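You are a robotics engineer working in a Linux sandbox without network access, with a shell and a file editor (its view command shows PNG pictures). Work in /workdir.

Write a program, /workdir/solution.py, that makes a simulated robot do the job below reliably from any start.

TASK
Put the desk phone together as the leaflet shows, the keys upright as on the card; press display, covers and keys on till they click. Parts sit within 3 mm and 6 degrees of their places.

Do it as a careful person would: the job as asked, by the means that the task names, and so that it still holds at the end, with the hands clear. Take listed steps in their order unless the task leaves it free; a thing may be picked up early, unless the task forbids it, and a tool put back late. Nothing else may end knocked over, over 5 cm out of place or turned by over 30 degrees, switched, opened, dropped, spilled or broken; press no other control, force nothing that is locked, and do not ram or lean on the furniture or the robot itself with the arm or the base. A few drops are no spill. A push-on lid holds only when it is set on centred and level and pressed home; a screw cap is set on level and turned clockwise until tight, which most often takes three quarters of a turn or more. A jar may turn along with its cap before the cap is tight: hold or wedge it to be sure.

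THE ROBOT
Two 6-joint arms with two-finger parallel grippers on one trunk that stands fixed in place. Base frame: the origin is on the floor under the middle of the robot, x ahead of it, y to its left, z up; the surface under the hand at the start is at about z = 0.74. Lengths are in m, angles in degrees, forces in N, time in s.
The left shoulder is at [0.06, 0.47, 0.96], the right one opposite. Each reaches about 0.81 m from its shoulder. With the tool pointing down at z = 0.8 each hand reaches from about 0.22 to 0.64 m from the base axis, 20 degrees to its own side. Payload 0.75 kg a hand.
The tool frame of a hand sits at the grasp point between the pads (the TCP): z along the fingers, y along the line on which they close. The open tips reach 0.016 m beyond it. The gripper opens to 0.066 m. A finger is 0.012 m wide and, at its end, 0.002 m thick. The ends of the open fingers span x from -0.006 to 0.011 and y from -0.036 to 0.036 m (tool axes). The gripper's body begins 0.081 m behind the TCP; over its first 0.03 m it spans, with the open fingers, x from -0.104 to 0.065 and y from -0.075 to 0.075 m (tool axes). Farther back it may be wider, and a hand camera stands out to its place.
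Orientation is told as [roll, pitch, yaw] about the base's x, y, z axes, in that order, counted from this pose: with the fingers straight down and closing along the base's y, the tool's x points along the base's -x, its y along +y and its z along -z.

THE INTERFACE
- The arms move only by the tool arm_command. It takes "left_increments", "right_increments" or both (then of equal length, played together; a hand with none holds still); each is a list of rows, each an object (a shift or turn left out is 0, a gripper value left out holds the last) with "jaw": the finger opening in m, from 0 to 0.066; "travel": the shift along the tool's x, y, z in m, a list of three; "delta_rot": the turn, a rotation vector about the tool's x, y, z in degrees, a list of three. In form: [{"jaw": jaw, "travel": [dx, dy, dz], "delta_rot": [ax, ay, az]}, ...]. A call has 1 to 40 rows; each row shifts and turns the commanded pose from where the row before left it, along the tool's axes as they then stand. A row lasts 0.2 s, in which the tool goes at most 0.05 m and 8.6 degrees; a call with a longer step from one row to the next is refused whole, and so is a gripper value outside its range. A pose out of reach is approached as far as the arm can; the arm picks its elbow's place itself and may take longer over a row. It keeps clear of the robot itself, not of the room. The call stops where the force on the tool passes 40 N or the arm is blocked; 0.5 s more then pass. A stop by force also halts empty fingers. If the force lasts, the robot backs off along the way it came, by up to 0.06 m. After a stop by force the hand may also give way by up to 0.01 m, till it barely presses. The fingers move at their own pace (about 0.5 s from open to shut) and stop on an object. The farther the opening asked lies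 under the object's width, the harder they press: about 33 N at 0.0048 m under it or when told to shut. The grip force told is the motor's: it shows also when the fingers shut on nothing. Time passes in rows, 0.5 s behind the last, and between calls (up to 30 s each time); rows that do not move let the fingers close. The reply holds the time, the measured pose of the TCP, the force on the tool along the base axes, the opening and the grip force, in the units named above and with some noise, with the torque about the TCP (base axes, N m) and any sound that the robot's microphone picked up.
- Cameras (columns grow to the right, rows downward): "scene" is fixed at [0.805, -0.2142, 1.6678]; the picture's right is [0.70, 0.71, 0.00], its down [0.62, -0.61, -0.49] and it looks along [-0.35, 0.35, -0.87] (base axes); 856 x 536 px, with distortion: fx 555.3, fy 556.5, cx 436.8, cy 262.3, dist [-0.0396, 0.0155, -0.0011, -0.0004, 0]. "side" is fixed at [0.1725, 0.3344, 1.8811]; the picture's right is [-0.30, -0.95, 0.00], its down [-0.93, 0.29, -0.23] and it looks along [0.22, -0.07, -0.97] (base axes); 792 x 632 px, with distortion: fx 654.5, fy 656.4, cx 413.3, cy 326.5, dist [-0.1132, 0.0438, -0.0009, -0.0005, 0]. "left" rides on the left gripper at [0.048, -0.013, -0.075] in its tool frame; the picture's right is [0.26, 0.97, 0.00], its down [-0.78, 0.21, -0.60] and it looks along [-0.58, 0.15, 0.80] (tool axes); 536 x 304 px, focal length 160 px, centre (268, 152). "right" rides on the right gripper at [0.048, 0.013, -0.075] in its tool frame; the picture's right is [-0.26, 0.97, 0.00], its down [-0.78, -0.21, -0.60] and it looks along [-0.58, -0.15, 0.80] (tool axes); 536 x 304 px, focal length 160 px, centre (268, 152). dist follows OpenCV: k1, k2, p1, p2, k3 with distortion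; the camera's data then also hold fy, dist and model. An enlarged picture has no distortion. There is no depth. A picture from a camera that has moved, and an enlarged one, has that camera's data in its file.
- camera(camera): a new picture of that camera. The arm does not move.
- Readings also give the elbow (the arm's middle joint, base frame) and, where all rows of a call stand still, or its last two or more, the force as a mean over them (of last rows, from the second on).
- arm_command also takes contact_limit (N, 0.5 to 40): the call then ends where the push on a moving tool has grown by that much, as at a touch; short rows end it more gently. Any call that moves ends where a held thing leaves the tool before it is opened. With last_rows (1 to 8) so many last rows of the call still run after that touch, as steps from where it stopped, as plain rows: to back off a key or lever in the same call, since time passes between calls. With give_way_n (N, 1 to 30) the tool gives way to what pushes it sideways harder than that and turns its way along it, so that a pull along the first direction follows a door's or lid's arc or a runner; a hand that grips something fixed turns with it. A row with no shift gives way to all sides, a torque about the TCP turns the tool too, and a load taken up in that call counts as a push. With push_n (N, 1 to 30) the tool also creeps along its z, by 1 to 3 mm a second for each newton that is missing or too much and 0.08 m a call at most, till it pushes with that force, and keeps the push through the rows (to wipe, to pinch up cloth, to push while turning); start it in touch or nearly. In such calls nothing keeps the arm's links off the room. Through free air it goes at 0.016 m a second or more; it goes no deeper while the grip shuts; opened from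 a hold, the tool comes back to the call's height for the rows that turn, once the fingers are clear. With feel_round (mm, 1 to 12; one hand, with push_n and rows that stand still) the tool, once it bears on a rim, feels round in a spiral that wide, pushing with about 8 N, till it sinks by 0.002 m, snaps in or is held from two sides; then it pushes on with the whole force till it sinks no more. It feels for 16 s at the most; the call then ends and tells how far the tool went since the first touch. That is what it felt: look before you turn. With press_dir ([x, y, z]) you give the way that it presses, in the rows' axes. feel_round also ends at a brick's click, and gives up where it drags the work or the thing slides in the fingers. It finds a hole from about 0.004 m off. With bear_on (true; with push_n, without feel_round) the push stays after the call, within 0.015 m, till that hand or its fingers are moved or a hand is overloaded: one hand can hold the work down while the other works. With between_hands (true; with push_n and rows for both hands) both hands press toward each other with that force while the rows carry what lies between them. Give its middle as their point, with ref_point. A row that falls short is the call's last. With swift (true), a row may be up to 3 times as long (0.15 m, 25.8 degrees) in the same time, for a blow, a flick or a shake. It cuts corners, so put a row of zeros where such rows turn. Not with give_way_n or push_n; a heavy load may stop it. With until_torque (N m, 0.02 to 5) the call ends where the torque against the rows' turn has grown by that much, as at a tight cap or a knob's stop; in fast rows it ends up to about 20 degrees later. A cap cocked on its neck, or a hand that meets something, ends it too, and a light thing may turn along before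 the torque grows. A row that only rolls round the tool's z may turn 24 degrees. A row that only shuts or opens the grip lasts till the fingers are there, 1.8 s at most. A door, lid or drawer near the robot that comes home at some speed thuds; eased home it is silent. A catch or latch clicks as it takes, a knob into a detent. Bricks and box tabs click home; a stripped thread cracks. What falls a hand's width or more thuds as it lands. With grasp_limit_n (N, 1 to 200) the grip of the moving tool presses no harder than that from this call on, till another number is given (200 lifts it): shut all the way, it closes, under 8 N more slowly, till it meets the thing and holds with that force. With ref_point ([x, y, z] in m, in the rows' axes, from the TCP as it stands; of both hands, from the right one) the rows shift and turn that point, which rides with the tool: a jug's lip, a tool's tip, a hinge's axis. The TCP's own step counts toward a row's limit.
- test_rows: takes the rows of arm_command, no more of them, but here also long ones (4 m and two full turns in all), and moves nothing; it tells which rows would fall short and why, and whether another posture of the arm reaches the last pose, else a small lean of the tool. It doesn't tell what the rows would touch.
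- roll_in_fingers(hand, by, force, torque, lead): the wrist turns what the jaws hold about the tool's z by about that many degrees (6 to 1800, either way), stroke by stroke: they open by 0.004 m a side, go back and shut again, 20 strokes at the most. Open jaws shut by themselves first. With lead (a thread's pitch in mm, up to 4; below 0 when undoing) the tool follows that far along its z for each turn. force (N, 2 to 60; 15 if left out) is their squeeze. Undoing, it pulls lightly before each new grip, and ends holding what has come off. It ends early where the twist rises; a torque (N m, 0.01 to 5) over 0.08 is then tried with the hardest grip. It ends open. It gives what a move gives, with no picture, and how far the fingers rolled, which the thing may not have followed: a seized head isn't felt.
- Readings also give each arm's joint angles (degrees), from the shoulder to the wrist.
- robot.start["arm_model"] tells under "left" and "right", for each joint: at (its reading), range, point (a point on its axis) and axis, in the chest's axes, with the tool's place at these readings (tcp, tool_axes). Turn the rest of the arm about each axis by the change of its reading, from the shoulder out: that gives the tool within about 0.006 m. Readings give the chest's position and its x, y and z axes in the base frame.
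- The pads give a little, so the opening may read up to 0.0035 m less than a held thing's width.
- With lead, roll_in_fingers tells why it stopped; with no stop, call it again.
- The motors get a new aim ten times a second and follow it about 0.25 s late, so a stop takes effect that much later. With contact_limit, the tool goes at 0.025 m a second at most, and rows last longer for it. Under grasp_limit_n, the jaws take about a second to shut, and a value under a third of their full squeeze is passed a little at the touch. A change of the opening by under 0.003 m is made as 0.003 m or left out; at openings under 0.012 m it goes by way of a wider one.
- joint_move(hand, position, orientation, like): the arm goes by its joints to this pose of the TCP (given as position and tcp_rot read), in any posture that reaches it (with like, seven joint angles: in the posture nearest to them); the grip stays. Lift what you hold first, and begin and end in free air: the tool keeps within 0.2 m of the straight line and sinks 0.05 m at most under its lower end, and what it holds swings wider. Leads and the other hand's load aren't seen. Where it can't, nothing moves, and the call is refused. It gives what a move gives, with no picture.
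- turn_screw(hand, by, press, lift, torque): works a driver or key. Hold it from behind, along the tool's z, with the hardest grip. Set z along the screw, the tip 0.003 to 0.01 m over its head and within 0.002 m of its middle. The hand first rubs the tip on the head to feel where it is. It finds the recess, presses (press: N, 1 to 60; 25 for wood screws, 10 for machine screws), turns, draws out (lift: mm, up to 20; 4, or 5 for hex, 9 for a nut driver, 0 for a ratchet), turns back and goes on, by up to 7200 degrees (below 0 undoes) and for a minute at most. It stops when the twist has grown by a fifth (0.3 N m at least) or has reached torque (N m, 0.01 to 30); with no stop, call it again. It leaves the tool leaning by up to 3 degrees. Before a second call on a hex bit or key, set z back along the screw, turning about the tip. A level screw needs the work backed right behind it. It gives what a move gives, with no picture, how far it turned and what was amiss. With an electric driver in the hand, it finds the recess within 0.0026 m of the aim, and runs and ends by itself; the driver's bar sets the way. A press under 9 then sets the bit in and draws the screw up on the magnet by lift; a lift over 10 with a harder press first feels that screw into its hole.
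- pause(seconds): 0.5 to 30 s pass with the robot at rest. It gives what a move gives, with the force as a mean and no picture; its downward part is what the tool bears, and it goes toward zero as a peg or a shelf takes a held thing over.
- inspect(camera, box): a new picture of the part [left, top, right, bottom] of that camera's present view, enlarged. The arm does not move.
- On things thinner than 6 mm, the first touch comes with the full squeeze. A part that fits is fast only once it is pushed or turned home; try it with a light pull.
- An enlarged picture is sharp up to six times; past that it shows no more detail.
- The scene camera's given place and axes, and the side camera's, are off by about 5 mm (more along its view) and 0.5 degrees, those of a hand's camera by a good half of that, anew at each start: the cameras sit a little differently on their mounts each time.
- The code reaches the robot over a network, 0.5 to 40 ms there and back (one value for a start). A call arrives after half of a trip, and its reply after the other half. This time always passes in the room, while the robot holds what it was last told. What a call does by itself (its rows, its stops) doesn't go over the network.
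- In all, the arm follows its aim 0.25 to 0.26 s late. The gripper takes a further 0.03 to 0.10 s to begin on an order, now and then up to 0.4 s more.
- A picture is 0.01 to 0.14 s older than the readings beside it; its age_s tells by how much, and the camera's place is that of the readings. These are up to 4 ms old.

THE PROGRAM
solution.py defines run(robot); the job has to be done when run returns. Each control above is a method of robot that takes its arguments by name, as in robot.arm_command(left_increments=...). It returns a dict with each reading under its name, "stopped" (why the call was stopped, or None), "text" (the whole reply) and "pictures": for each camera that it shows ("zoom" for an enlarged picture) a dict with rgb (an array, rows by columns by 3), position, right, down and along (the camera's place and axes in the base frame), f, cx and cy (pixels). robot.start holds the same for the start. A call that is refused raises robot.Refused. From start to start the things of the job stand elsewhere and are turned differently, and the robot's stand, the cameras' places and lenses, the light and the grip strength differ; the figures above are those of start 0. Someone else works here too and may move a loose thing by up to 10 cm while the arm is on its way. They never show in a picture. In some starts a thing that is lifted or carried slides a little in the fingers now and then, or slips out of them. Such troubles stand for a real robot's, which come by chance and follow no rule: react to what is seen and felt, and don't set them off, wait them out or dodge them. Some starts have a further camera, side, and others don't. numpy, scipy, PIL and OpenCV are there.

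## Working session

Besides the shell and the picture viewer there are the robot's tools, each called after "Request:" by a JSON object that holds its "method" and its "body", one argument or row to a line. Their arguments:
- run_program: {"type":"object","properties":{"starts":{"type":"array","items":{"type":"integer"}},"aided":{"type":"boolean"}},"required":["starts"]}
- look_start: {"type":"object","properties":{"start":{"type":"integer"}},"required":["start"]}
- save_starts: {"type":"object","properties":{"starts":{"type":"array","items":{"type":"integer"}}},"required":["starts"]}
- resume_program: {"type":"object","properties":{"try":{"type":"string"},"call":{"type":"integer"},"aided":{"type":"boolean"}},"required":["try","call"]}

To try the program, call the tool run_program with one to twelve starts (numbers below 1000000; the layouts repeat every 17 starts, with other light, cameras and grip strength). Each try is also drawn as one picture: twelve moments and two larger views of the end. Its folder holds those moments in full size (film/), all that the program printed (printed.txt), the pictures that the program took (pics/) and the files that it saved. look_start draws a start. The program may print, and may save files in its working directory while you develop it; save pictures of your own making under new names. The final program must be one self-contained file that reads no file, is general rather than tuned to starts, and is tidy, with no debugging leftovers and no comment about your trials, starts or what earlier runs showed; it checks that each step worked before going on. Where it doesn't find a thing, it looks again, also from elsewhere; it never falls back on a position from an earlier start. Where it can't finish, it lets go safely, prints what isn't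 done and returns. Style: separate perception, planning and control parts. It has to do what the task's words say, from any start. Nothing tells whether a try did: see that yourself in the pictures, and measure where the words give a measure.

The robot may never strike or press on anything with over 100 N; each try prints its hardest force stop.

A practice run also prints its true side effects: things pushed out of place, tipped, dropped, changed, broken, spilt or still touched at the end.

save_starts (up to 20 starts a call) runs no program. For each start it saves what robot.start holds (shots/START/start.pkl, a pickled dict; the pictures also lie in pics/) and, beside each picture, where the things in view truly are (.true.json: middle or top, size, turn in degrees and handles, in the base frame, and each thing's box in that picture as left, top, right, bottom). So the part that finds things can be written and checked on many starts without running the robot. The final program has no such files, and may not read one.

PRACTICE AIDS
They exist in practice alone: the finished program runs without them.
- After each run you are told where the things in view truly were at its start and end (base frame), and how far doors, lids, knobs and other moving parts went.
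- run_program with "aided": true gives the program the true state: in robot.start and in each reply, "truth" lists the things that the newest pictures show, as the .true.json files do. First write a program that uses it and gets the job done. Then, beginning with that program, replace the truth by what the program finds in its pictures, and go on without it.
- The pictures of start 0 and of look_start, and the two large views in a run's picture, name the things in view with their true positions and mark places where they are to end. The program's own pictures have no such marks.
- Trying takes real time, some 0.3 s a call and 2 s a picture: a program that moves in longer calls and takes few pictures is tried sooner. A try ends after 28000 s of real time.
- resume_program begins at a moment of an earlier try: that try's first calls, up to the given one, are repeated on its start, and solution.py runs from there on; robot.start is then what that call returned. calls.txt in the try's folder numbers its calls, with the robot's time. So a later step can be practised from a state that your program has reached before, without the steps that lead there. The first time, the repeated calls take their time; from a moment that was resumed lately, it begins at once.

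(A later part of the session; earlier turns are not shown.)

View /workdir/view/leaf.jpg

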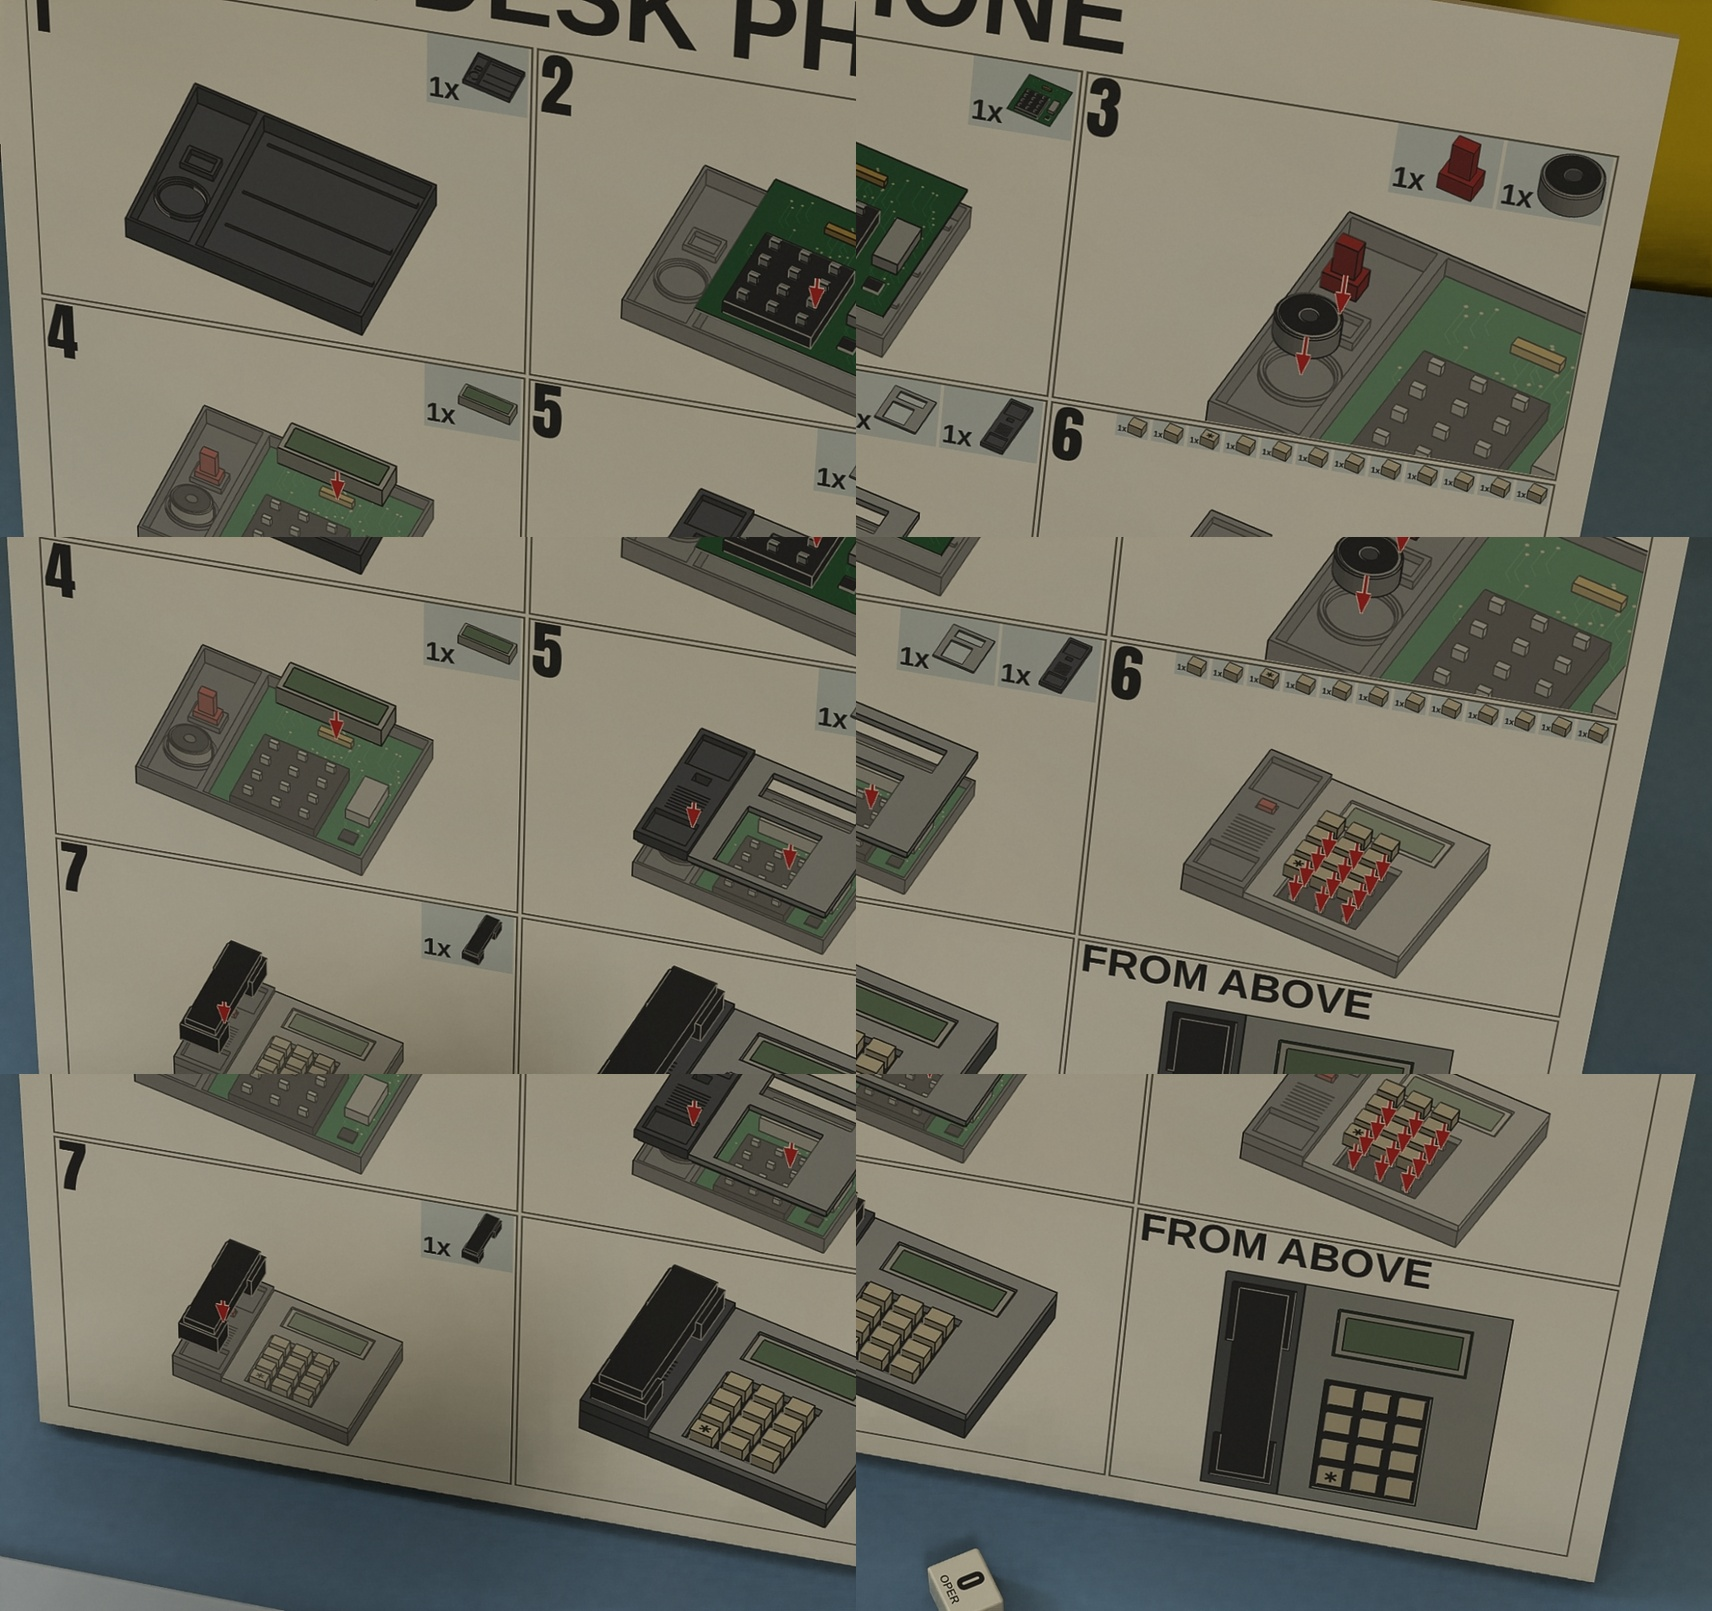

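View /workdir/view/fit_phone_display.jpg

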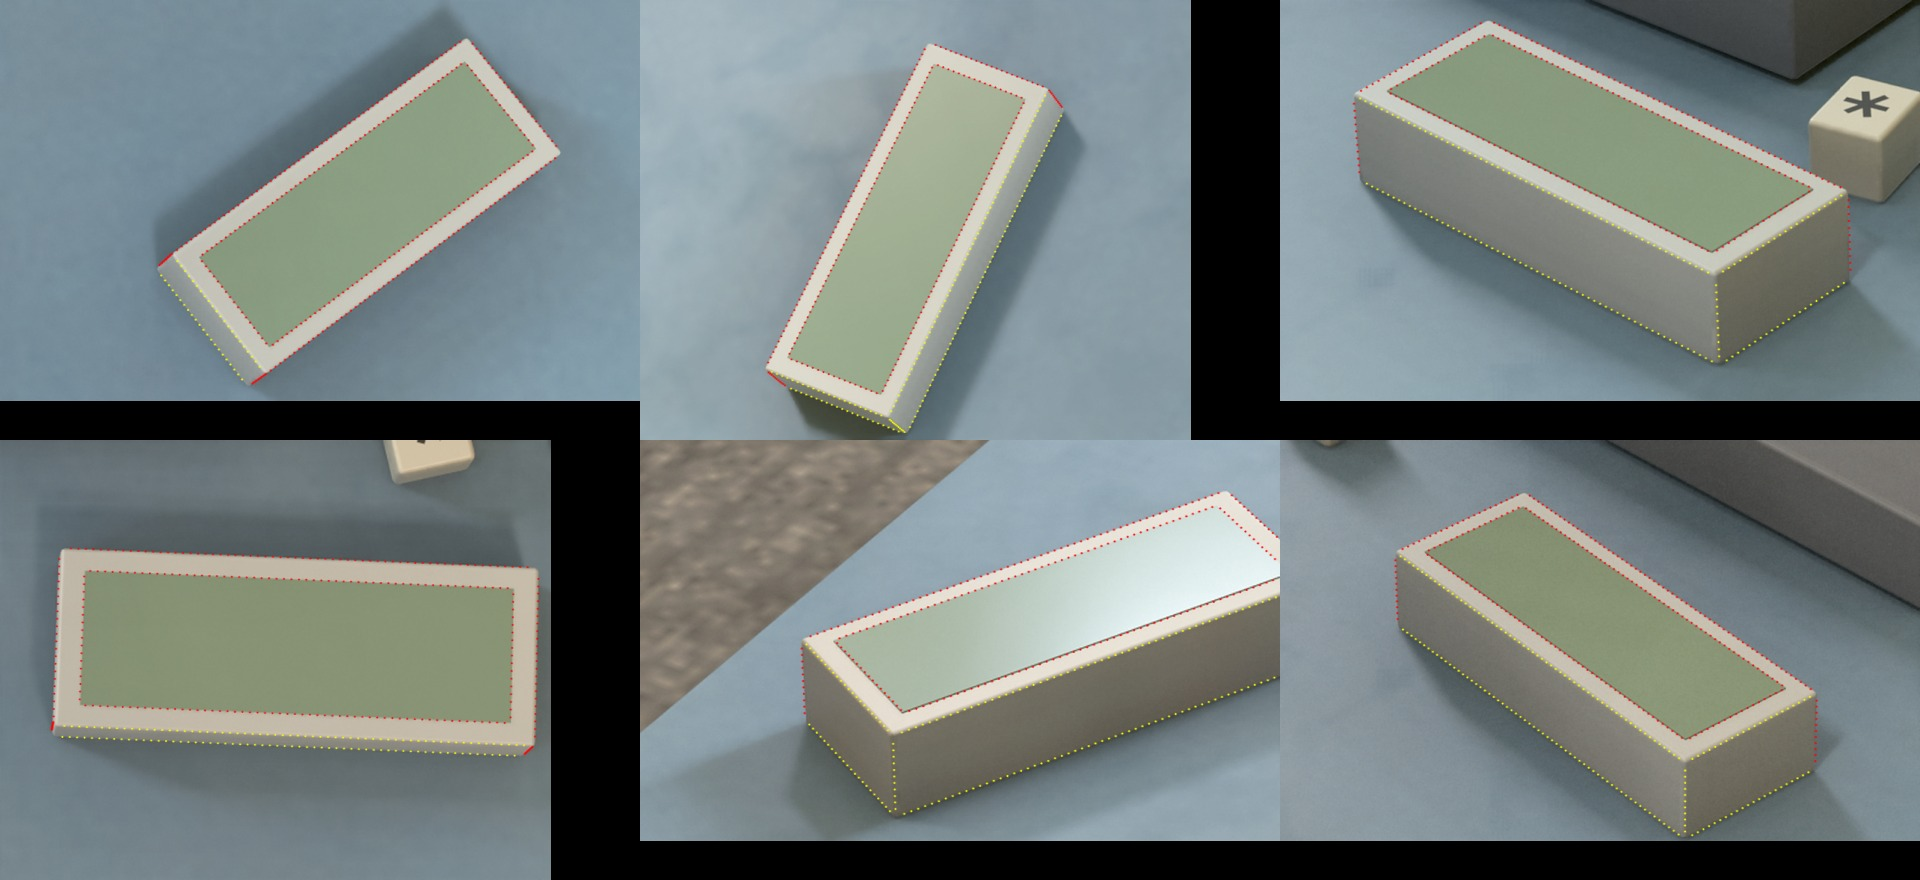

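View /workdir/view/fit_hook_plunger.jpg

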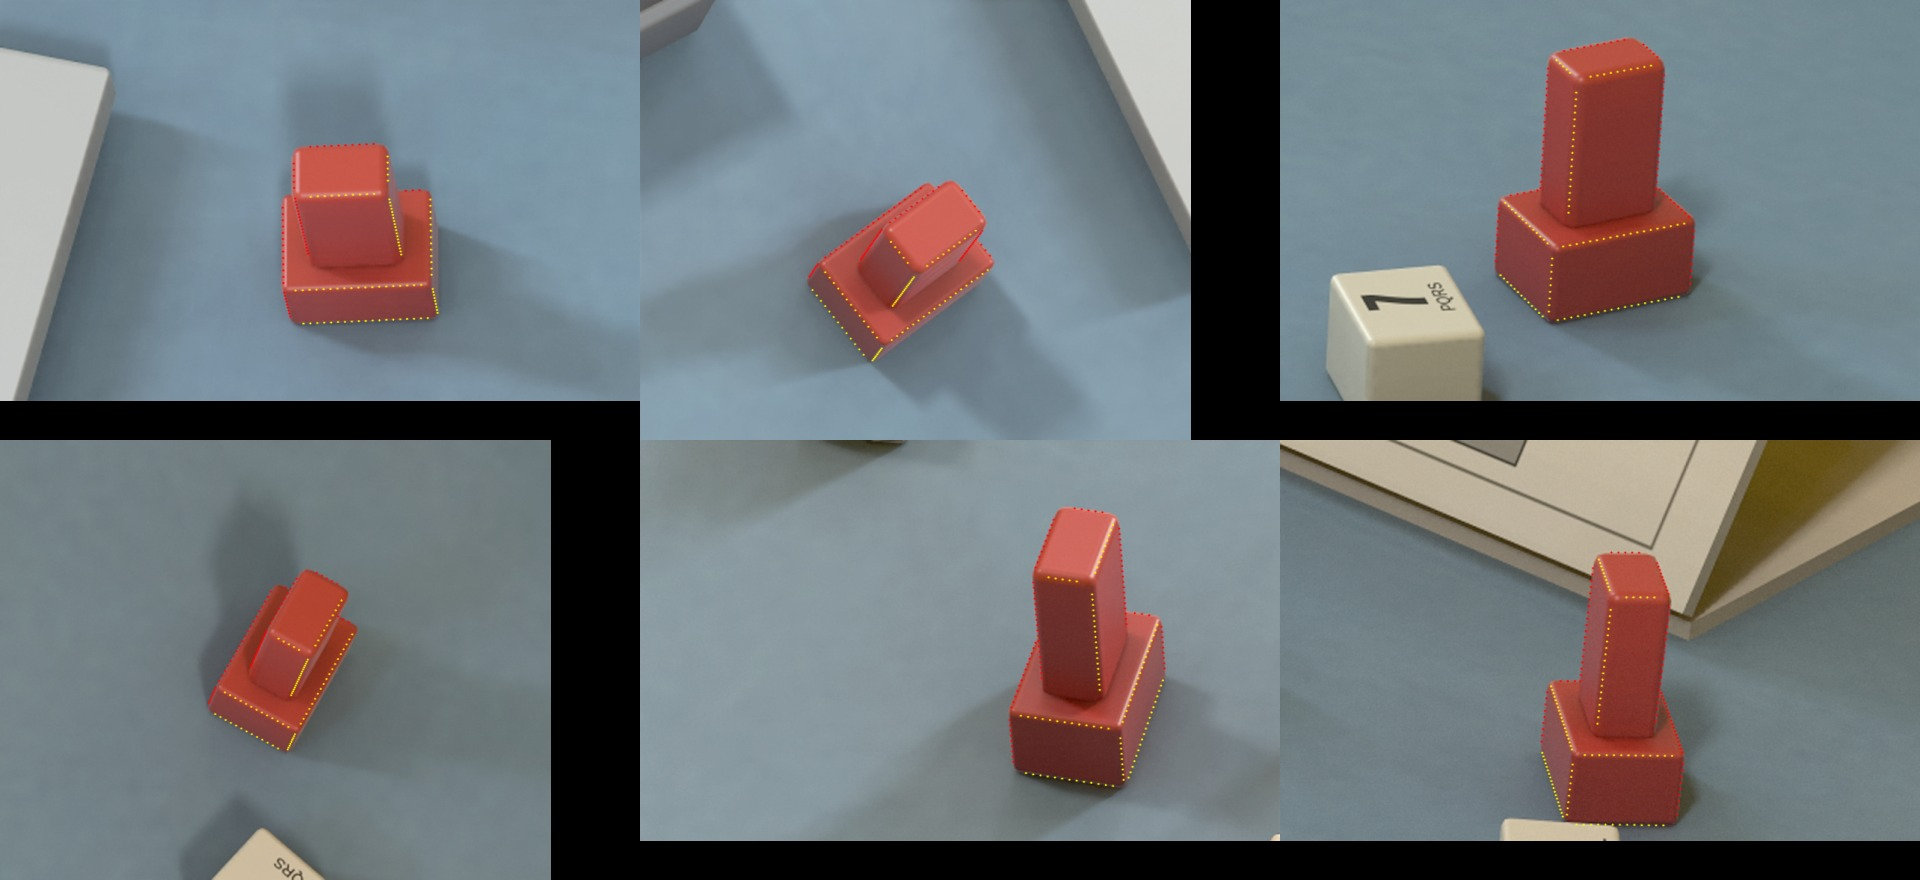

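Request:
{"method": "run_program", "body": {
  "starts": [95,96,97,98,99,112,113,114,115,116,117,123]
}}

```text
start 95: the program ran to its end; ended at 2023 s after 1233 calls; force stops 0; side effects: none; picture: runs/051_start95/film.png
truly, at the start (base frame, m): phone tub middle [0.457, 0.078, 0.752], turned -94.0 degrees; circuit board middle [0.363, 0.322, 0.751], turned -93.0 degrees; phone speaker middle [0.254, 0.123, 0.748], turned -89.0 degrees; hook plunger middle [0.309, 0.053, 0.757], turned 123.0 degrees; spare handset middle [0.363, -0.288, 0.758], turned -169.0 degrees; phone display middle [0.295, -0.048, 0.75], turned 75.0 degrees; cradle cover middle [0.345, 0.537, 0.749], turned 136.0 degrees; keypad cover middle [0.589, 0.375, 0.746], turned 4.0 degrees; eight keycap middle [0.276, 0.202, 0.747], turned 175.0 degrees; star keycap middle [0.63, -0.074, 0.747], turned 166.0 degrees; three keycap middle [0.594, -0.213, 0.747], turned 1.0 degrees; five keycap middle [0.369, -0.106, 0.747], turned -92.0 degrees; pound keycap middle [0.451, -0.13, 0.747], turned 89.0 degrees; one keycap middle [0.258, -0.181, 0.747], turned -98.0 degrees; seven keycap middle [0.409, -0.074, 0.747], turned 79.0 degrees; zero keycap middle [0.571, -0.281, 0.747], turned 107.0 degrees
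truly, at the end (base frame, m): phone tub middle [0.476, 0.065, 0.752], turned -94.0 degrees; circuit board middle [0.474, 0.036, 0.76], turned -95.0 degrees; phone speaker middle [0.455, 0.143, 0.754], turned -4.0 degrees; hook plunger middle [0.502, 0.139, 0.763], turned -94.0 degrees; spare handset middle [0.482, 0.141, 0.787], turned -95.0 degrees; phone display middle [0.529, 0.032, 0.761], turned 86.0 degrees; cradle cover middle [0.482, 0.141, 0.768], turned -95.0 degrees; keypad cover middle [0.474, 0.036, 0.766], turned -94.0 degrees; eight keycap middle [0.432, 0.052, 0.772], turned -95.0 degrees; star keycap middle [0.411, 0.08, 0.772], turned -95.0 degrees; three keycap middle [0.476, 0.022, 0.772], turned -95.0 degrees; five keycap middle [0.455, 0.05, 0.772], turned -95.0 degrees; pound keycap middle [0.407, 0.028, 0.772], turned -94.0 degrees; one keycap middle [0.48, 0.074, 0.772], turned -94.0 degrees; seven keycap middle [0.434, 0.078, 0.772], turned -95.0 degrees; zero keycap middle [0.409, 0.054, 0.772], turned -95.0 degrees
The phone is put together.

start 96: the program ran to its end; ended at 1447 s after 1096 calls; force stops 0; side effects: none; picture: runs/051_start96/film.png
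truly, at the start (base frame, m): phone tub middle [0.479, 0.127, 0.752], turned -86.0 degrees; circuit board middle [0.376, 0.37, 0.751], turned -12.0 degrees; phone speaker middle [0.343, 0.132, 0.748], turned -166.0 degrees; hook plunger middle [0.642, 0.264, 0.757], turned 36.0 degrees; spare handset middle [0.384, -0.22, 0.758], turned -140.0 degrees; phone display middle [0.307, 0.042, 0.75], turned -89.0 degrees; cradle cover middle [0.433, 0.602, 0.749], turned 9.0 degrees; keypad cover middle [0.589, 0.439, 0.746], turned 1.0 degrees; eight keycap middle [0.544, -0.148, 0.747], turned -16.0 degrees; star keycap middle [0.529, -0.071, 0.747], turned 158.0 degrees; three keycap middle [0.457, -0.114, 0.747], turned -65.0 degrees; five keycap middle [0.619, -0.048, 0.747], turned -164.0 degrees; pound keycap middle [0.46, -0.017, 0.747], turned 108.0 degrees; one keycap middle [0.344, -0.097, 0.747], turned 94.0 degrees; seven keycap middle [0.322, 0.219, 0.747], turned -22.0 degrees; zero keycap middle [0.477, -0.073, 0.747], turned -29.0 degrees
truly, at the end (base frame, m): phone tub middle [0.512, 0.149, 0.752], turned -88.0 degrees; circuit board middle [0.514, 0.12, 0.76], turned -88.0 degrees; phone speaker middle [0.482, 0.224, 0.754], turned -166.0 degrees; hook plunger middle [0.529, 0.225, 0.763], turned 92.0 degrees; spare handset middle [0.51, 0.224, 0.787], turned -88.0 degrees; phone display middle [0.569, 0.122, 0.761], turned -88.0 degrees; cradle cover middle [0.509, 0.225, 0.768], turned -88.0 degrees; keypad cover middle [0.514, 0.12, 0.766], turned -88.0 degrees; eight keycap middle [0.47, 0.13, 0.772], turned -88.0 degrees; star keycap middle [0.446, 0.155, 0.772], turned -88.0 degrees; three keycap middle [0.517, 0.106, 0.772], turned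 -89.0 degrees; five keycap middle [0.493, 0.131, 0.772], turned -88.0 degrees; pound keycap middle [0.448, 0.103, 0.772], turned -88.0 degrees; one keycap middle [0.515, 0.158, 0.772], turned -88.0 degrees; seven keycap middle [0.469, 0.156, 0.772], turned -88.0 degrees; zero keycap middle [0.447, 0.129, 0.772], turned -89.0 degrees
Setback with the key 4: the key 4 is not where it was
The phone is put together.

start 97: the program ran to its end; ended at 1524 s after 1153 calls; force stops 0; side effects: none; picture: runs/051_start97/film.png
truly, at the start (base frame, m): phone tub middle [0.555, 0.265, 0.752], turned 93.0 degrees; circuit board middle [0.382, 0.501, 0.751], turned -98.0 degrees; phone speaker middle [0.317, 0.294, 0.748], turned 172.0 degrees; hook plunger middle [0.304, 0.358, 0.757], turned -110.0 degrees; spare handset middle [0.442, -0.186, 0.758], turned 84.0 degrees; phone display middle [0.346, 0.158, 0.75], turned -73.0 degrees; cradle cover middle [0.4, 0.702, 0.749], turned 48.0 degrees; keypad cover middle [0.63, 0.525, 0.746], turned -1.0 degrees; eight keycap middle [0.338, -0.063, 0.747], turned -137.0 degrees; star keycap middle [0.479, -0.027, 0.747], turned -100.0 degrees; three keycap middle [0.647, -0.127, 0.747], turned -150.0 degrees; five keycap middle [0.684, 0.256, 0.747], turned -134.0 degrees; pound keycap middle [0.562, 0.081, 0.747], turned 135.0 degrees; one keycap middle [0.557, 0.122, 0.747], turned -2.0 degrees; seven keycap middle [0.41, 0.095, 0.747], turned 112.0 degrees; zero keycap middle [0.389, -0.006, 0.747], turned 147.0 degrees
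truly, at the end (base frame, m): phone tub middle [0.562, 0.237, 0.752], turned 89.0 degrees; circuit board middle [0.563, 0.266, 0.76], turned 89.0 degrees; phone speaker middle [0.589, 0.161, 0.754], turned -40.0 degrees; hook plunger middle [0.541, 0.162, 0.763], turned 89.0 degrees; spare handset middle [0.561, 0.161, 0.787], turned 89.0 degrees; phone display middle [0.508, 0.267, 0.761], turned 89.0 degrees; cradle cover middle [0.561, 0.161, 0.768], turned 89.0 degrees; keypad cover middle [0.563, 0.266, 0.766], turned 89.0 degrees; eight keycap middle [0.607, 0.253, 0.772], turned 89.0 degrees; star keycap middle [0.629, 0.226, 0.772], turned 89.0 degrees; three keycap middle [0.561, 0.28, 0.772], turned 89.0 degrees; five keycap middle [0.584, 0.253, 0.772], turned 89.0 degrees; pound keycap middle [0.63, 0.278, 0.772], turned 89.0 degrees; one keycap middle [0.56, 0.228, 0.772], turned 89.0 degrees; seven keycap middle [0.606, 0.227, 0.772], turned 89.0 degrees; zero keycap middle [0.63, 0.252, 0.772], turned 88.0 degrees
Setback with the keypad cover: the keypad cover can't be fitted as it is held
Setback with the keypad cover: the keypad cover has slipped out
Setback with the keypad cover: the keypad cover has slipped out
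The phone is put together.

start 98: the program ran to its end; ended at 1063 s after 880 calls; force stops 0; side effects: none; picture: runs/051_start98/film.png
truly, at the start (base frame, m): phone tub middle [0.51, 0.315, 0.752], turned -88.0 degrees; circuit board middle [0.401, 0.529, 0.751], turned -85.0 degrees; phone speaker middle [0.344, 0.343, 0.748], turned 102.0 degrees; hook plunger middle [0.644, 0.43, 0.757], turned -80.0 degrees; spare handset middle [0.545, -0.104, 0.758], turned -36.0 degrees; phone display middle [0.407, -0.019, 0.75], turned -47.0 degrees; cradle cover middle [0.388, 0.717, 0.749], turned -136.0 degrees; keypad cover middle [0.597, 0.566, 0.746], turned -4.0 degrees; eight keycap middle [0.492, 0.174, 0.747], turned -92.0 degrees; star keycap middle [0.376, 0.124, 0.747], turned -164.0 degrees; three keycap middle [0.616, 0.157, 0.747], turned 0.0 degrees; five keycap middle [0.364, 0.262, 0.747], turned -122.0 degrees; pound keycap middle [0.525, 0.026, 0.747], turned 109.0 degrees; one keycap middle [0.571, 0.095, 0.747], turned 114.0 degrees; seven keycap middle [0.308, 0.108, 0.747], turned -59.0 degrees; zero keycap middle [0.67, 0.356, 0.747], turned -148.0 degrees
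truly, at the end (base frame, m): phone tub middle [0.525, 0.316, 0.752], turned -84.0 degrees; circuit board middle [0.528, 0.286, 0.76], turned -84.0 degrees; phone speaker middle [0.489, 0.389, 0.754], turned 47.0 degrees; hook plunger middle [0.537, 0.393, 0.763], turned -84.0 degrees; spare handset middle [0.517, 0.391, 0.787], turned -85.0 degrees; phone display middle [0.583, 0.292, 0.761], turned -84.0 degrees; cradle cover middle [0.517, 0.391, 0.768], turned -85.0 degrees; keypad cover middle [0.528, 0.287, 0.766], turned -84.0 degrees; eight keycap middle [0.484, 0.294, 0.772], turned -85.0 degrees; star keycap middle [0.458, 0.318, 0.772], turned -85.0 degrees; three keycap middle [0.532, 0.273, 0.772], turned -84.0 degrees; five keycap middle [0.507, 0.296, 0.772], turned -85.0 degrees; pound keycap middle [0.463, 0.266, 0.772], turned -86.0 degrees; one keycap middle [0.527, 0.325, 0.772], turned -85.0 degrees; seven keycap middle [0.481, 0.32, 0.772], turned -85.0 degrees; zero keycap middle [0.461, 0.292, 0.772], turned -84.0 degrees
The phone is put together.

start 99: the program ran to its end; ended at 1195 s after 949 calls; force stops 0; side effects: none; picture: runs/051_start99/film.png
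truly, at the start (base frame, m): phone tub middle [0.495, 0.25, 0.752], turned -90.0 degrees; circuit board middle [0.388, 0.511, 0.751], turned -3.0 degrees; phone speaker middle [0.374, 0.033, 0.748], turned 143.0 degrees; hook plunger middle [0.345, 0.089, 0.757], turned -104.0 degrees; spare handset middle [0.38, -0.152, 0.758], turned 178.0 degrees; phone display middle [0.329, 0.165, 0.75], turned -131.0 degrees; cradle cover middle [0.445, 0.694, 0.749], turned 106.0 degrees; keypad cover middle [0.602, 0.513, 0.746], turned -102.0 degrees; eight keycap middle [0.442, 0.063, 0.747], turned -118.0 degrees; star keycap middle [0.662, 0.294, 0.747], turned -11.0 degrees; three keycap middle [0.505, 0.03, 0.747], turned 69.0 degrees; five keycap middle [0.409, 0.11, 0.747], turned 108.0 degrees; pound keycap middle [0.456, -0.073, 0.747], turned -83.0 degrees; one keycap middle [0.306, 0.372, 0.747], turned -162.0 degrees; seven keycap middle [0.685, 0.369, 0.747], turned 139.0 degrees; zero keycap middle [0.537, 0.091, 0.747], turned 53.0 degrees
truly, at the end (base frame, m): phone tub middle [0.507, 0.248, 0.752], turned -90.0 degrees; circuit board middle [0.507, 0.219, 0.76], turned -90.0 degrees; phone speaker middle [0.479, 0.324, 0.754], turned 52.0 degrees; hook plunger middle [0.527, 0.324, 0.763], turned -90.0 degrees; spare handset middle [0.508, 0.324, 0.787], turned -90.0 degrees; phone display middle [0.562, 0.219, 0.761], turned 90.0 degrees; cradle cover middle [0.507, 0.324, 0.768], turned -90.0 degrees; keypad cover middle [0.507, 0.219, 0.766], turned -90.0 degrees; eight keycap middle [0.464, 0.232, 0.772], turned -90.0 degrees; star keycap middle [0.441, 0.258, 0.772], turned -90.0 degrees; three keycap middle [0.51, 0.205, 0.772], turned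 -91.0 degrees; five keycap middle [0.487, 0.231, 0.772], turned -90.0 degrees; pound keycap middle [0.441, 0.206, 0.772], turned -91.0 degrees; one keycap middle [0.51, 0.257, 0.772], turned -91.0 degrees; seven keycap middle [0.464, 0.258, 0.772], turned -90.0 degrees; zero keycap middle [0.441, 0.232, 0.772], turned -91.0 degrees
Setback with the keypad cover: the keypad cover has slipped out
The phone is put together.

start 112: the program ran to its end; ended at 1610 s after 1167 calls; force stops 1, the hardest at 43 N; side effects: none; picture: runs/051_start112/film.png
truly, at the start (base frame, m): phone tub middle [0.457, 0.078, 0.752], turned -94.0 degrees; circuit board middle [0.363, 0.322, 0.751], turned -93.0 degrees; phone speaker middle [0.254, 0.123, 0.748], turned -89.0 degrees; hook plunger middle [0.309, 0.053, 0.757], turned 123.0 degrees; spare handset middle [0.363, -0.288, 0.758], turned -169.0 degrees; phone display middle [0.295, -0.048, 0.75], turned 75.0 degrees; cradle cover middle [0.345, 0.537, 0.749], turned 136.0 degrees; keypad cover middle [0.589, 0.375, 0.746], turned 4.0 degrees; eight keycap middle [0.276, 0.202, 0.747], turned 175.0 degrees; star keycap middle [0.63, -0.074, 0.747], turned 166.0 degrees; three keycap middle [0.594, -0.213, 0.747], turned 1.0 degrees; five keycap middle [0.369, -0.106, 0.747], turned -92.0 degrees; pound keycap middle [0.451, -0.13, 0.747], turned 89.0 degrees; one keycap middle [0.258, -0.181, 0.747], turned -98.0 degrees; seven keycap middle [0.409, -0.074, 0.747], turned 79.0 degrees; zero keycap middle [0.571, -0.281, 0.747], turned 107.0 degrees
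truly, at the end (base frame, m): phone tub middle [0.486, 0.07, 0.752], turned -88.0 degrees; circuit board middle [0.487, 0.041, 0.76], turned -88.0 degrees; phone speaker middle [0.455, 0.145, 0.754], turned 3.0 degrees; hook plunger middle [0.503, 0.147, 0.763], turned -88.0 degrees; spare handset middle [0.482, 0.146, 0.787], turned -88.0 degrees; phone display middle [0.542, 0.043, 0.761], turned 92.0 degrees; cradle cover middle [0.483, 0.146, 0.768], turned -88.0 degrees; keypad cover middle [0.487, 0.041, 0.766], turned -88.0 degrees; eight keycap middle [0.443, 0.051, 0.772], turned -89.0 degrees; star keycap middle [0.419, 0.076, 0.772], turned -88.0 degrees; three keycap middle [0.49, 0.027, 0.772], turned -89.0 degrees; five keycap middle [0.466, 0.052, 0.772], turned -89.0 degrees; pound keycap middle [0.421, 0.024, 0.772], turned -88.0 degrees; one keycap middle [0.488, 0.079, 0.772], turned -89.0 degrees; seven keycap middle [0.442, 0.077, 0.772], turned -88.0 degrees; zero keycap middle [0.42, 0.05, 0.772], turned -88.0 degrees
Setback with the keypad cover: the keypad cover does not click in
The phone is put together.

start 113: the program ran to its end; ended at 1351 s after 1051 calls; force stops 0; side effects: none; picture: runs/051_start113/film.png
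truly, at the start (base frame, m): phone tub middle [0.479, 0.127, 0.752], turned -86.0 degrees; circuit board middle [0.376, 0.37, 0.751], turned -12.0 degrees; phone speaker middle [0.343, 0.132, 0.748], turned -166.0 degrees; hook plunger middle [0.642, 0.264, 0.757], turned 36.0 degrees; spare handset middle [0.384, -0.22, 0.758], turned -140.0 degrees; phone display middle [0.307, 0.042, 0.75], turned -89.0 degrees; cradle cover middle [0.433, 0.602, 0.749], turned 9.0 degrees; keypad cover middle [0.589, 0.439, 0.746], turned 1.0 degrees; eight keycap middle [0.544, -0.148, 0.747], turned -16.0 degrees; star keycap middle [0.529, -0.071, 0.747], turned 158.0 degrees; three keycap middle [0.457, -0.114, 0.747], turned -65.0 degrees; five keycap middle [0.619, -0.048, 0.747], turned -164.0 degrees; pound keycap middle [0.46, -0.017, 0.747], turned 108.0 degrees; one keycap middle [0.344, -0.097, 0.747], turned 94.0 degrees; seven keycap middle [0.322, 0.219, 0.747], turned -22.0 degrees; zero keycap middle [0.477, -0.073, 0.747], turned -29.0 degrees
truly, at the end (base frame, m): phone tub middle [0.491, 0.117, 0.752], turned -82.0 degrees; circuit board middle [0.495, 0.088, 0.76], turned -82.0 degrees; hook plunger middle [0.5, 0.195, 0.763], turned 98.0 degrees; spare handset middle [0.481, 0.192, 0.787], turned -82.0 degrees; phone display middle [0.55, 0.095, 0.761], turned -82.0 degrees; cradle cover middle [0.48, 0.192, 0.768], turned -82.0 degrees; keypad cover middle [0.495, 0.088, 0.766], turned -82.0 degrees; eight keycap middle [0.45, 0.094, 0.772], turned -82.0 degrees; star keycap middle [0.424, 0.116, 0.772], turned -82.0 degrees; three keycap middle [0.5, 0.074, 0.772], turned -83.0 degrees; five keycap middle [0.473, 0.097, 0.772], turned -83.0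 degrees; pound keycap middle [0.431, 0.065, 0.772], turned -83.0 degrees; one keycap middle [0.492, 0.126, 0.772], turned -82.0 degrees; seven keycap middle [0.447, 0.119, 0.772], turned -82.0 degrees; zero keycap middle [0.428, 0.09, 0.772], turned -83.0 degrees; four keycap middle [0.47, 0.122, 0.772], turned -82.0 degrees
The phone is put together.

start 114: the program ran to its end; ended at 1274 s after 875 calls; force stops 0; side effects: none; picture: runs/051_start114/film.png
truly, at the start (base frame, m): phone tub middle [0.555, 0.265, 0.752], turned 93.0 degrees; circuit board middle [0.382, 0.501, 0.751], turned -98.0 degrees; phone speaker middle [0.317, 0.294, 0.748], turned 172.0 degrees; hook plunger middle [0.304, 0.358, 0.757], turned -110.0 degrees; spare handset middle [0.442, -0.186, 0.758], turned 84.0 degrees; phone display middle [0.346, 0.158, 0.75], turned -73.0 degrees; cradle cover middle [0.4, 0.702, 0.749], turned 48.0 degrees; keypad cover middle [0.63, 0.525, 0.746], turned -1.0 degrees; eight keycap middle [0.338, -0.063, 0.747], turned -137.0 degrees; star keycap middle [0.479, -0.027, 0.747], turned -100.0 degrees; three keycap middle [0.647, -0.127, 0.747], turned -150.0 degrees; five keycap middle [0.684, 0.256, 0.747], turned -134.0 degrees; pound keycap middle [0.562, 0.081, 0.747], turned 135.0 degrees; one keycap middle [0.557, 0.122, 0.747], turned -2.0 degrees; seven keycap middle [0.41, 0.095, 0.747], turned 112.0 degrees; zero keycap middle [0.389, -0.006, 0.747], turned 147.0 degrees
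truly, at the end (base frame, m): phone tub middle [0.504, 0.189, 0.752], turned 85.0 degrees; circuit board middle [0.505, 0.218, 0.76], turned 85.0 degrees; phone speaker middle [0.526, 0.111, 0.754], turned -42.0 degrees; hook plunger middle [0.478, 0.116, 0.763], turned 85.0 degrees; spare handset middle [0.442, -0.186, 0.758], turned 84.0 degrees; phone display middle [0.45, 0.222, 0.761], turned 85.0 degrees; cradle cover middle [0.497, 0.114, 0.768], turned 85.0 degrees; keypad cover middle [0.446, 0.441, 0.746], turned -179.0 degrees; eight keycap middle [0.338, -0.063, 0.747], turned -137.0 degrees; star keycap middle [0.479, -0.027, 0.747], turned -100.0 degrees; three keycap middle [0.647, -0.127, 0.747], turned -150.0 degrees; five keycap middle [0.684, 0.256, 0.747], turned -134.0 degrees; pound keycap middle [0.561, 0.055, 0.747], turned 173.0 degrees; one keycap middle [0.547, 0.072, 0.747], turned -5.0 degrees; seven keycap middle [0.398, 0.09, 0.747], turned 112.0 degrees; zero keycap middle [0.389, -0.006, 0.747], turned 147.0 degrees
Setback with the keypad cover: the keypad cover can't be fitted as it is held
Setback with the keypad cover: the keypad cover can't be fitted as it is held
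Setback with the keypad cover: the keypad cover can't be fitted as it is held
Setback with the keypad cover: the keypad cover has slipped out
Setback with the keypad cover: the keypad cover can't be fitted as it is held
Setback with the keypad cover: the keypad cover can't be fitted as it is held
Setback with the keypad cover: the keypad cover can't be fitted as it is held
Setback with the keypad cover: the keypad cover has slipped out
Giving up: the keypad cover could not be fitted
Not fitted: keypad cover, key 1, key 2, key 3, key 4, key 5, key 6, key 7, key 8, key 9, key *, key 0, key #, handset

start 115: the program ran to its end; ended at 1253 s after 942 calls; force stops 0; side effects: none; picture: runs/051_start115/film.png
truly, at the start (base frame, m): phone tub middle [0.51, 0.315, 0.752], turned -88.0 degrees; circuit board middle [0.401, 0.529, 0.751], turned -85.0 degrees; phone speaker middle [0.344, 0.343, 0.748], turned 102.0 degrees; hook plunger middle [0.644, 0.43, 0.757], turned -80.0 degrees; spare handset middle [0.545, -0.104, 0.758], turned -36.0 degrees; phone display middle [0.407, -0.019, 0.75], turned -47.0 degrees; cradle cover middle [0.388, 0.717, 0.749], turned -136.0 degrees; keypad cover middle [0.597, 0.566, 0.746], turned -4.0 degrees; eight keycap middle [0.492, 0.174, 0.747], turned -92.0 degrees; star keycap middle [0.376, 0.124, 0.747], turned -164.0 degrees; three keycap middle [0.616, 0.157, 0.747], turned 0.0 degrees; five keycap middle [0.364, 0.262, 0.747], turned -122.0 degrees; pound keycap middle [0.525, 0.026, 0.747], turned 109.0 degrees; one keycap middle [0.571, 0.095, 0.747], turned 114.0 degrees; seven keycap middle [0.308, 0.108, 0.747], turned -59.0 degrees; zero keycap middle [0.67, 0.356, 0.747], turned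 -148.0 degrees
truly, at the end (base frame, m): phone tub middle [0.545, 0.325, 0.752], turned -84.0 degrees; circuit board middle [0.549, 0.296, 0.76], turned -84.0 degrees; phone speaker middle [0.508, 0.397, 0.754], turned 51.0 degrees; hook plunger middle [0.556, 0.402, 0.763], turned -84.0 degrees; spare handset middle [0.536, 0.401, 0.787], turned -84.0 degrees; phone display middle [0.603, 0.302, 0.761], turned -84.0 degrees; cradle cover middle [0.536, 0.401, 0.768], turned -84.0 degrees; keypad cover middle [0.548, 0.296, 0.766], turned -83.0 degrees; eight keycap middle [0.504, 0.303, 0.772], turned -84.0 degrees; star keycap middle [0.478, 0.326, 0.772], turned -84.0 degrees; three keycap middle [0.553, 0.282, 0.772], turned -83.0 degrees; five keycap middle [0.527, 0.305, 0.772], turned -84.0 degrees; pound keycap middle [0.484, 0.274, 0.772], turned -84.0 degrees; one keycap middle [0.547, 0.334, 0.772], turned -84.0 degrees; seven keycap middle [0.501, 0.329, 0.772], turned -84.0 degrees; zero keycap middle [0.481, 0.3, 0.772], turned -84.0 degrees
Setback with the keypad cover: the keypad cover has slipped out
The phone is put together.

start 116: the program ran to its end; ended at 1311 s after 1024 calls; force stops 0; side effects: none; picture: runs/051_start116/film.png
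truly, at the start (base frame, m): phone tub middle [0.495, 0.25, 0.752], turned -90.0 degrees; circuit board middle [0.388, 0.511, 0.751], turned -3.0 degrees; phone speaker middle [0.374, 0.033, 0.748], turned 143.0 degrees; hook plunger middle [0.345, 0.089, 0.757], turned -104.0 degrees; spare handset middle [0.38, -0.152, 0.758], turned 178.0 degrees; phone display middle [0.329, 0.165, 0.75], turned -131.0 degrees; cradle cover middle [0.445, 0.694, 0.749], turned 106.0 degrees; keypad cover middle [0.602, 0.513, 0.746], turned -102.0 degrees; eight keycap middle [0.442, 0.063, 0.747], turned -118.0 degrees; star keycap middle [0.662, 0.294, 0.747], turned -11.0 degrees; three keycap middle [0.505, 0.03, 0.747], turned 69.0 degrees; five keycap middle [0.409, 0.11, 0.747], turned 108.0 degrees; pound keycap middle [0.456, -0.073, 0.747], turned -83.0 degrees; one keycap middle [0.306, 0.372, 0.747], turned -162.0 degrees; seven keycap middle [0.685, 0.369, 0.747], turned 139.0 degrees; zero keycap middle [0.537, 0.091, 0.747], turned 53.0 degrees
truly, at the end (base frame, m): phone tub middle [0.522, 0.224, 0.752], turned -85.0 degrees; circuit board middle [0.524, 0.195, 0.76], turned -85.0 degrees; phone speaker middle [0.487, 0.297, 0.754], turned -123.0 degrees; hook plunger middle [0.535, 0.301, 0.763], turned -85.0 degrees; spare handset middle [0.514, 0.299, 0.787], turned -85.0 degrees; phone display middle [0.579, 0.2, 0.761], turned 95.0 degrees; cradle cover middle [0.515, 0.299, 0.768], turned -85.0 degrees; keypad cover middle [0.524, 0.195, 0.766], turned -85.0 degrees; eight keycap middle [0.48, 0.203, 0.772], turned -86.0 degrees; star keycap middle [0.454, 0.227, 0.772], turned -86.0 degrees; three keycap middle [0.528, 0.182, 0.772], turned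 -86.0 degrees; five keycap middle [0.502, 0.205, 0.772], turned -86.0 degrees; pound keycap middle [0.459, 0.175, 0.772], turned -85.0 degrees; one keycap middle [0.523, 0.233, 0.772], turned -86.0 degrees; seven keycap middle [0.477, 0.229, 0.772], turned -85.0 degrees; zero keycap middle [0.457, 0.201, 0.772], turned -85.0 degrees
Setback with the keypad cover: the keypad cover is not where it was
The phone is put together.

start 117: the program ran to its end; ended at 1423 s after 1089 calls; force stops 0; side effects: none; picture: runs/051_start117/film.png
truly, at the start (base frame, m): phone tub middle [0.587, 0.164, 0.752], turned -168.0 degrees; circuit board middle [0.412, 0.391, 0.751], turned -88.0 degrees; phone speaker middle [0.412, -0.018, 0.748], turned -41.0 degrees; hook plunger middle [0.424, -0.154, 0.757], turned 111.0 degrees; spare handset middle [0.453, -0.297, 0.758], turned 139.0 degrees; phone display middle [0.322, 0.104, 0.75], turned -116.0 degrees; cradle cover middle [0.417, 0.595, 0.749], turned -80.0 degrees; keypad cover middle [0.596, 0.406, 0.746], turned -2.0 degrees; eight keycap middle [0.475, -0.174, 0.747], turned 105.0 degrees; star keycap middle [0.527, -0.082, 0.747], turned -44.0 degrees; three keycap middle [0.357, -0.119, 0.747], turned -66.0 degrees; five keycap middle [0.515, -0.163, 0.747], turned 85.0 degrees; pound keycap middle [0.553, -0.03, 0.747], turned -40.0 degrees; one keycap middle [0.402, 0.051, 0.747], turned -38.0 degrees; seven keycap middle [0.485, -0.057, 0.747], turned 152.0 degrees; zero keycap middle [0.464, -0.119, 0.747], turned 85.0 degrees
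truly, at the end (base frame, m): phone tub middle [0.562, 0.158, 0.752], turned -159.0 degrees; circuit board middle [0.535, 0.147, 0.76], turned -159.0 degrees; phone speaker middle [0.622, 0.212, 0.754], turned 6.0 degrees; hook plunger middle [0.639, 0.167, 0.763], turned -159.0 degrees; spare handset middle [0.633, 0.185, 0.787], turned -159.0 degrees; phone display middle [0.555, 0.096, 0.761], turned 21.0 degrees; cradle cover middle [0.633, 0.185, 0.768], turned -159.0 degrees; keypad cover middle [0.534, 0.147, 0.766], turned -159.0 degrees; eight keycap middle [0.531, 0.192, 0.772], turned -159.0 degrees; star keycap middle [0.547, 0.223, 0.772], turned -159.0 degrees; three keycap middle [0.523, 0.14, 0.772], turned -159.0 degrees; five keycap middle [0.539, 0.171, 0.772], turned -160.0 degrees; pound keycap middle [0.498, 0.204, 0.772], turned -159.0 degrees; one keycap middle [0.571, 0.158, 0.772], turned -159.0 degrees; seven keycap middle [0.555, 0.201, 0.772], turned -159.0 degrees; zero keycap middle [0.522, 0.213, 0.772], turned -159.0 degrees
Setback with the speaker: the speaker is not where it was
The phone is put together.

start 123: the program ran to its end; ended at 1204 s after 988 calls; force stops 0; side effects: none; picture: runs/051_start123/film.png
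truly, at the start (base frame, m): phone tub middle [0.436, 0.286, 0.752], turned 2.0 degrees; circuit board middle [0.337, 0.49, 0.751], turned -97.0 degrees; phone speaker middle [0.283, 0.33, 0.748], turned 14.0 degrees; hook plunger middle [0.264, 0.248, 0.757], turned 64.0 degrees; spare handset middle [0.571, 0.003, 0.758], turned -4.0 degrees; phone display middle [0.271, 0.148, 0.75], turned -96.0 degrees; cradle cover middle [0.339, 0.711, 0.749], turned 173.0 degrees; keypad cover middle [0.562, 0.583, 0.746], turned 0.0 degrees; eight keycap middle [0.51, -0.03, 0.747], turned 26.0 degrees; star keycap middle [0.511, 0.435, 0.747], turned -4.0 degrees; three keycap middle [0.44, 0.049, 0.747], turned -78.0 degrees; five keycap middle [0.305, -0.015, 0.747], turned -144.0 degrees; pound keycap middle [0.493, 0.12, 0.747], turned -21.0 degrees; one keycap middle [0.592, 0.154, 0.747], turned -132.0 degrees; seven keycap middle [0.438, -0.004, 0.747], turned 178.0 degrees; zero keycap middle [0.617, 0.297, 0.747], turned 47.0 degrees
truly, at the end (base frame, m): phone tub middle [0.434, 0.281, 0.752], turned 3.0 degrees; circuit board middle [0.463, 0.284, 0.76], turned 3.0 degrees; phone speaker middle [0.36, 0.249, 0.754], turned 17.0 degrees; hook plunger middle [0.357, 0.297, 0.763], turned 3.0 degrees; spare handset middle [0.359, 0.278, 0.787], turned 3.0 degrees; phone display middle [0.46, 0.339, 0.761], turned -177.0 degrees; cradle cover middle [0.359, 0.277, 0.768], turned 3.0 degrees; keypad cover middle [0.464, 0.283, 0.766], turned 3.0 degrees; eight keycap middle [0.454, 0.24, 0.772], turned 3.0 degrees; star keycap middle [0.429, 0.215, 0.772], turned 3.0 degrees; three keycap middle [0.477, 0.287, 0.772], turned 3.0 degrees; five keycap middle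 [0.452, 0.263, 0.772], turned 3.0 degrees; pound keycap middle [0.481, 0.218, 0.772], turned 3.0 degrees; one keycap middle [0.425, 0.284, 0.772], turned 3.0 degrees; seven keycap middle [0.428, 0.238, 0.772], turned 3.0 degrees; zero keycap middle [0.455, 0.217, 0.772], turned 3.0 degrees
The phone is put together.
```

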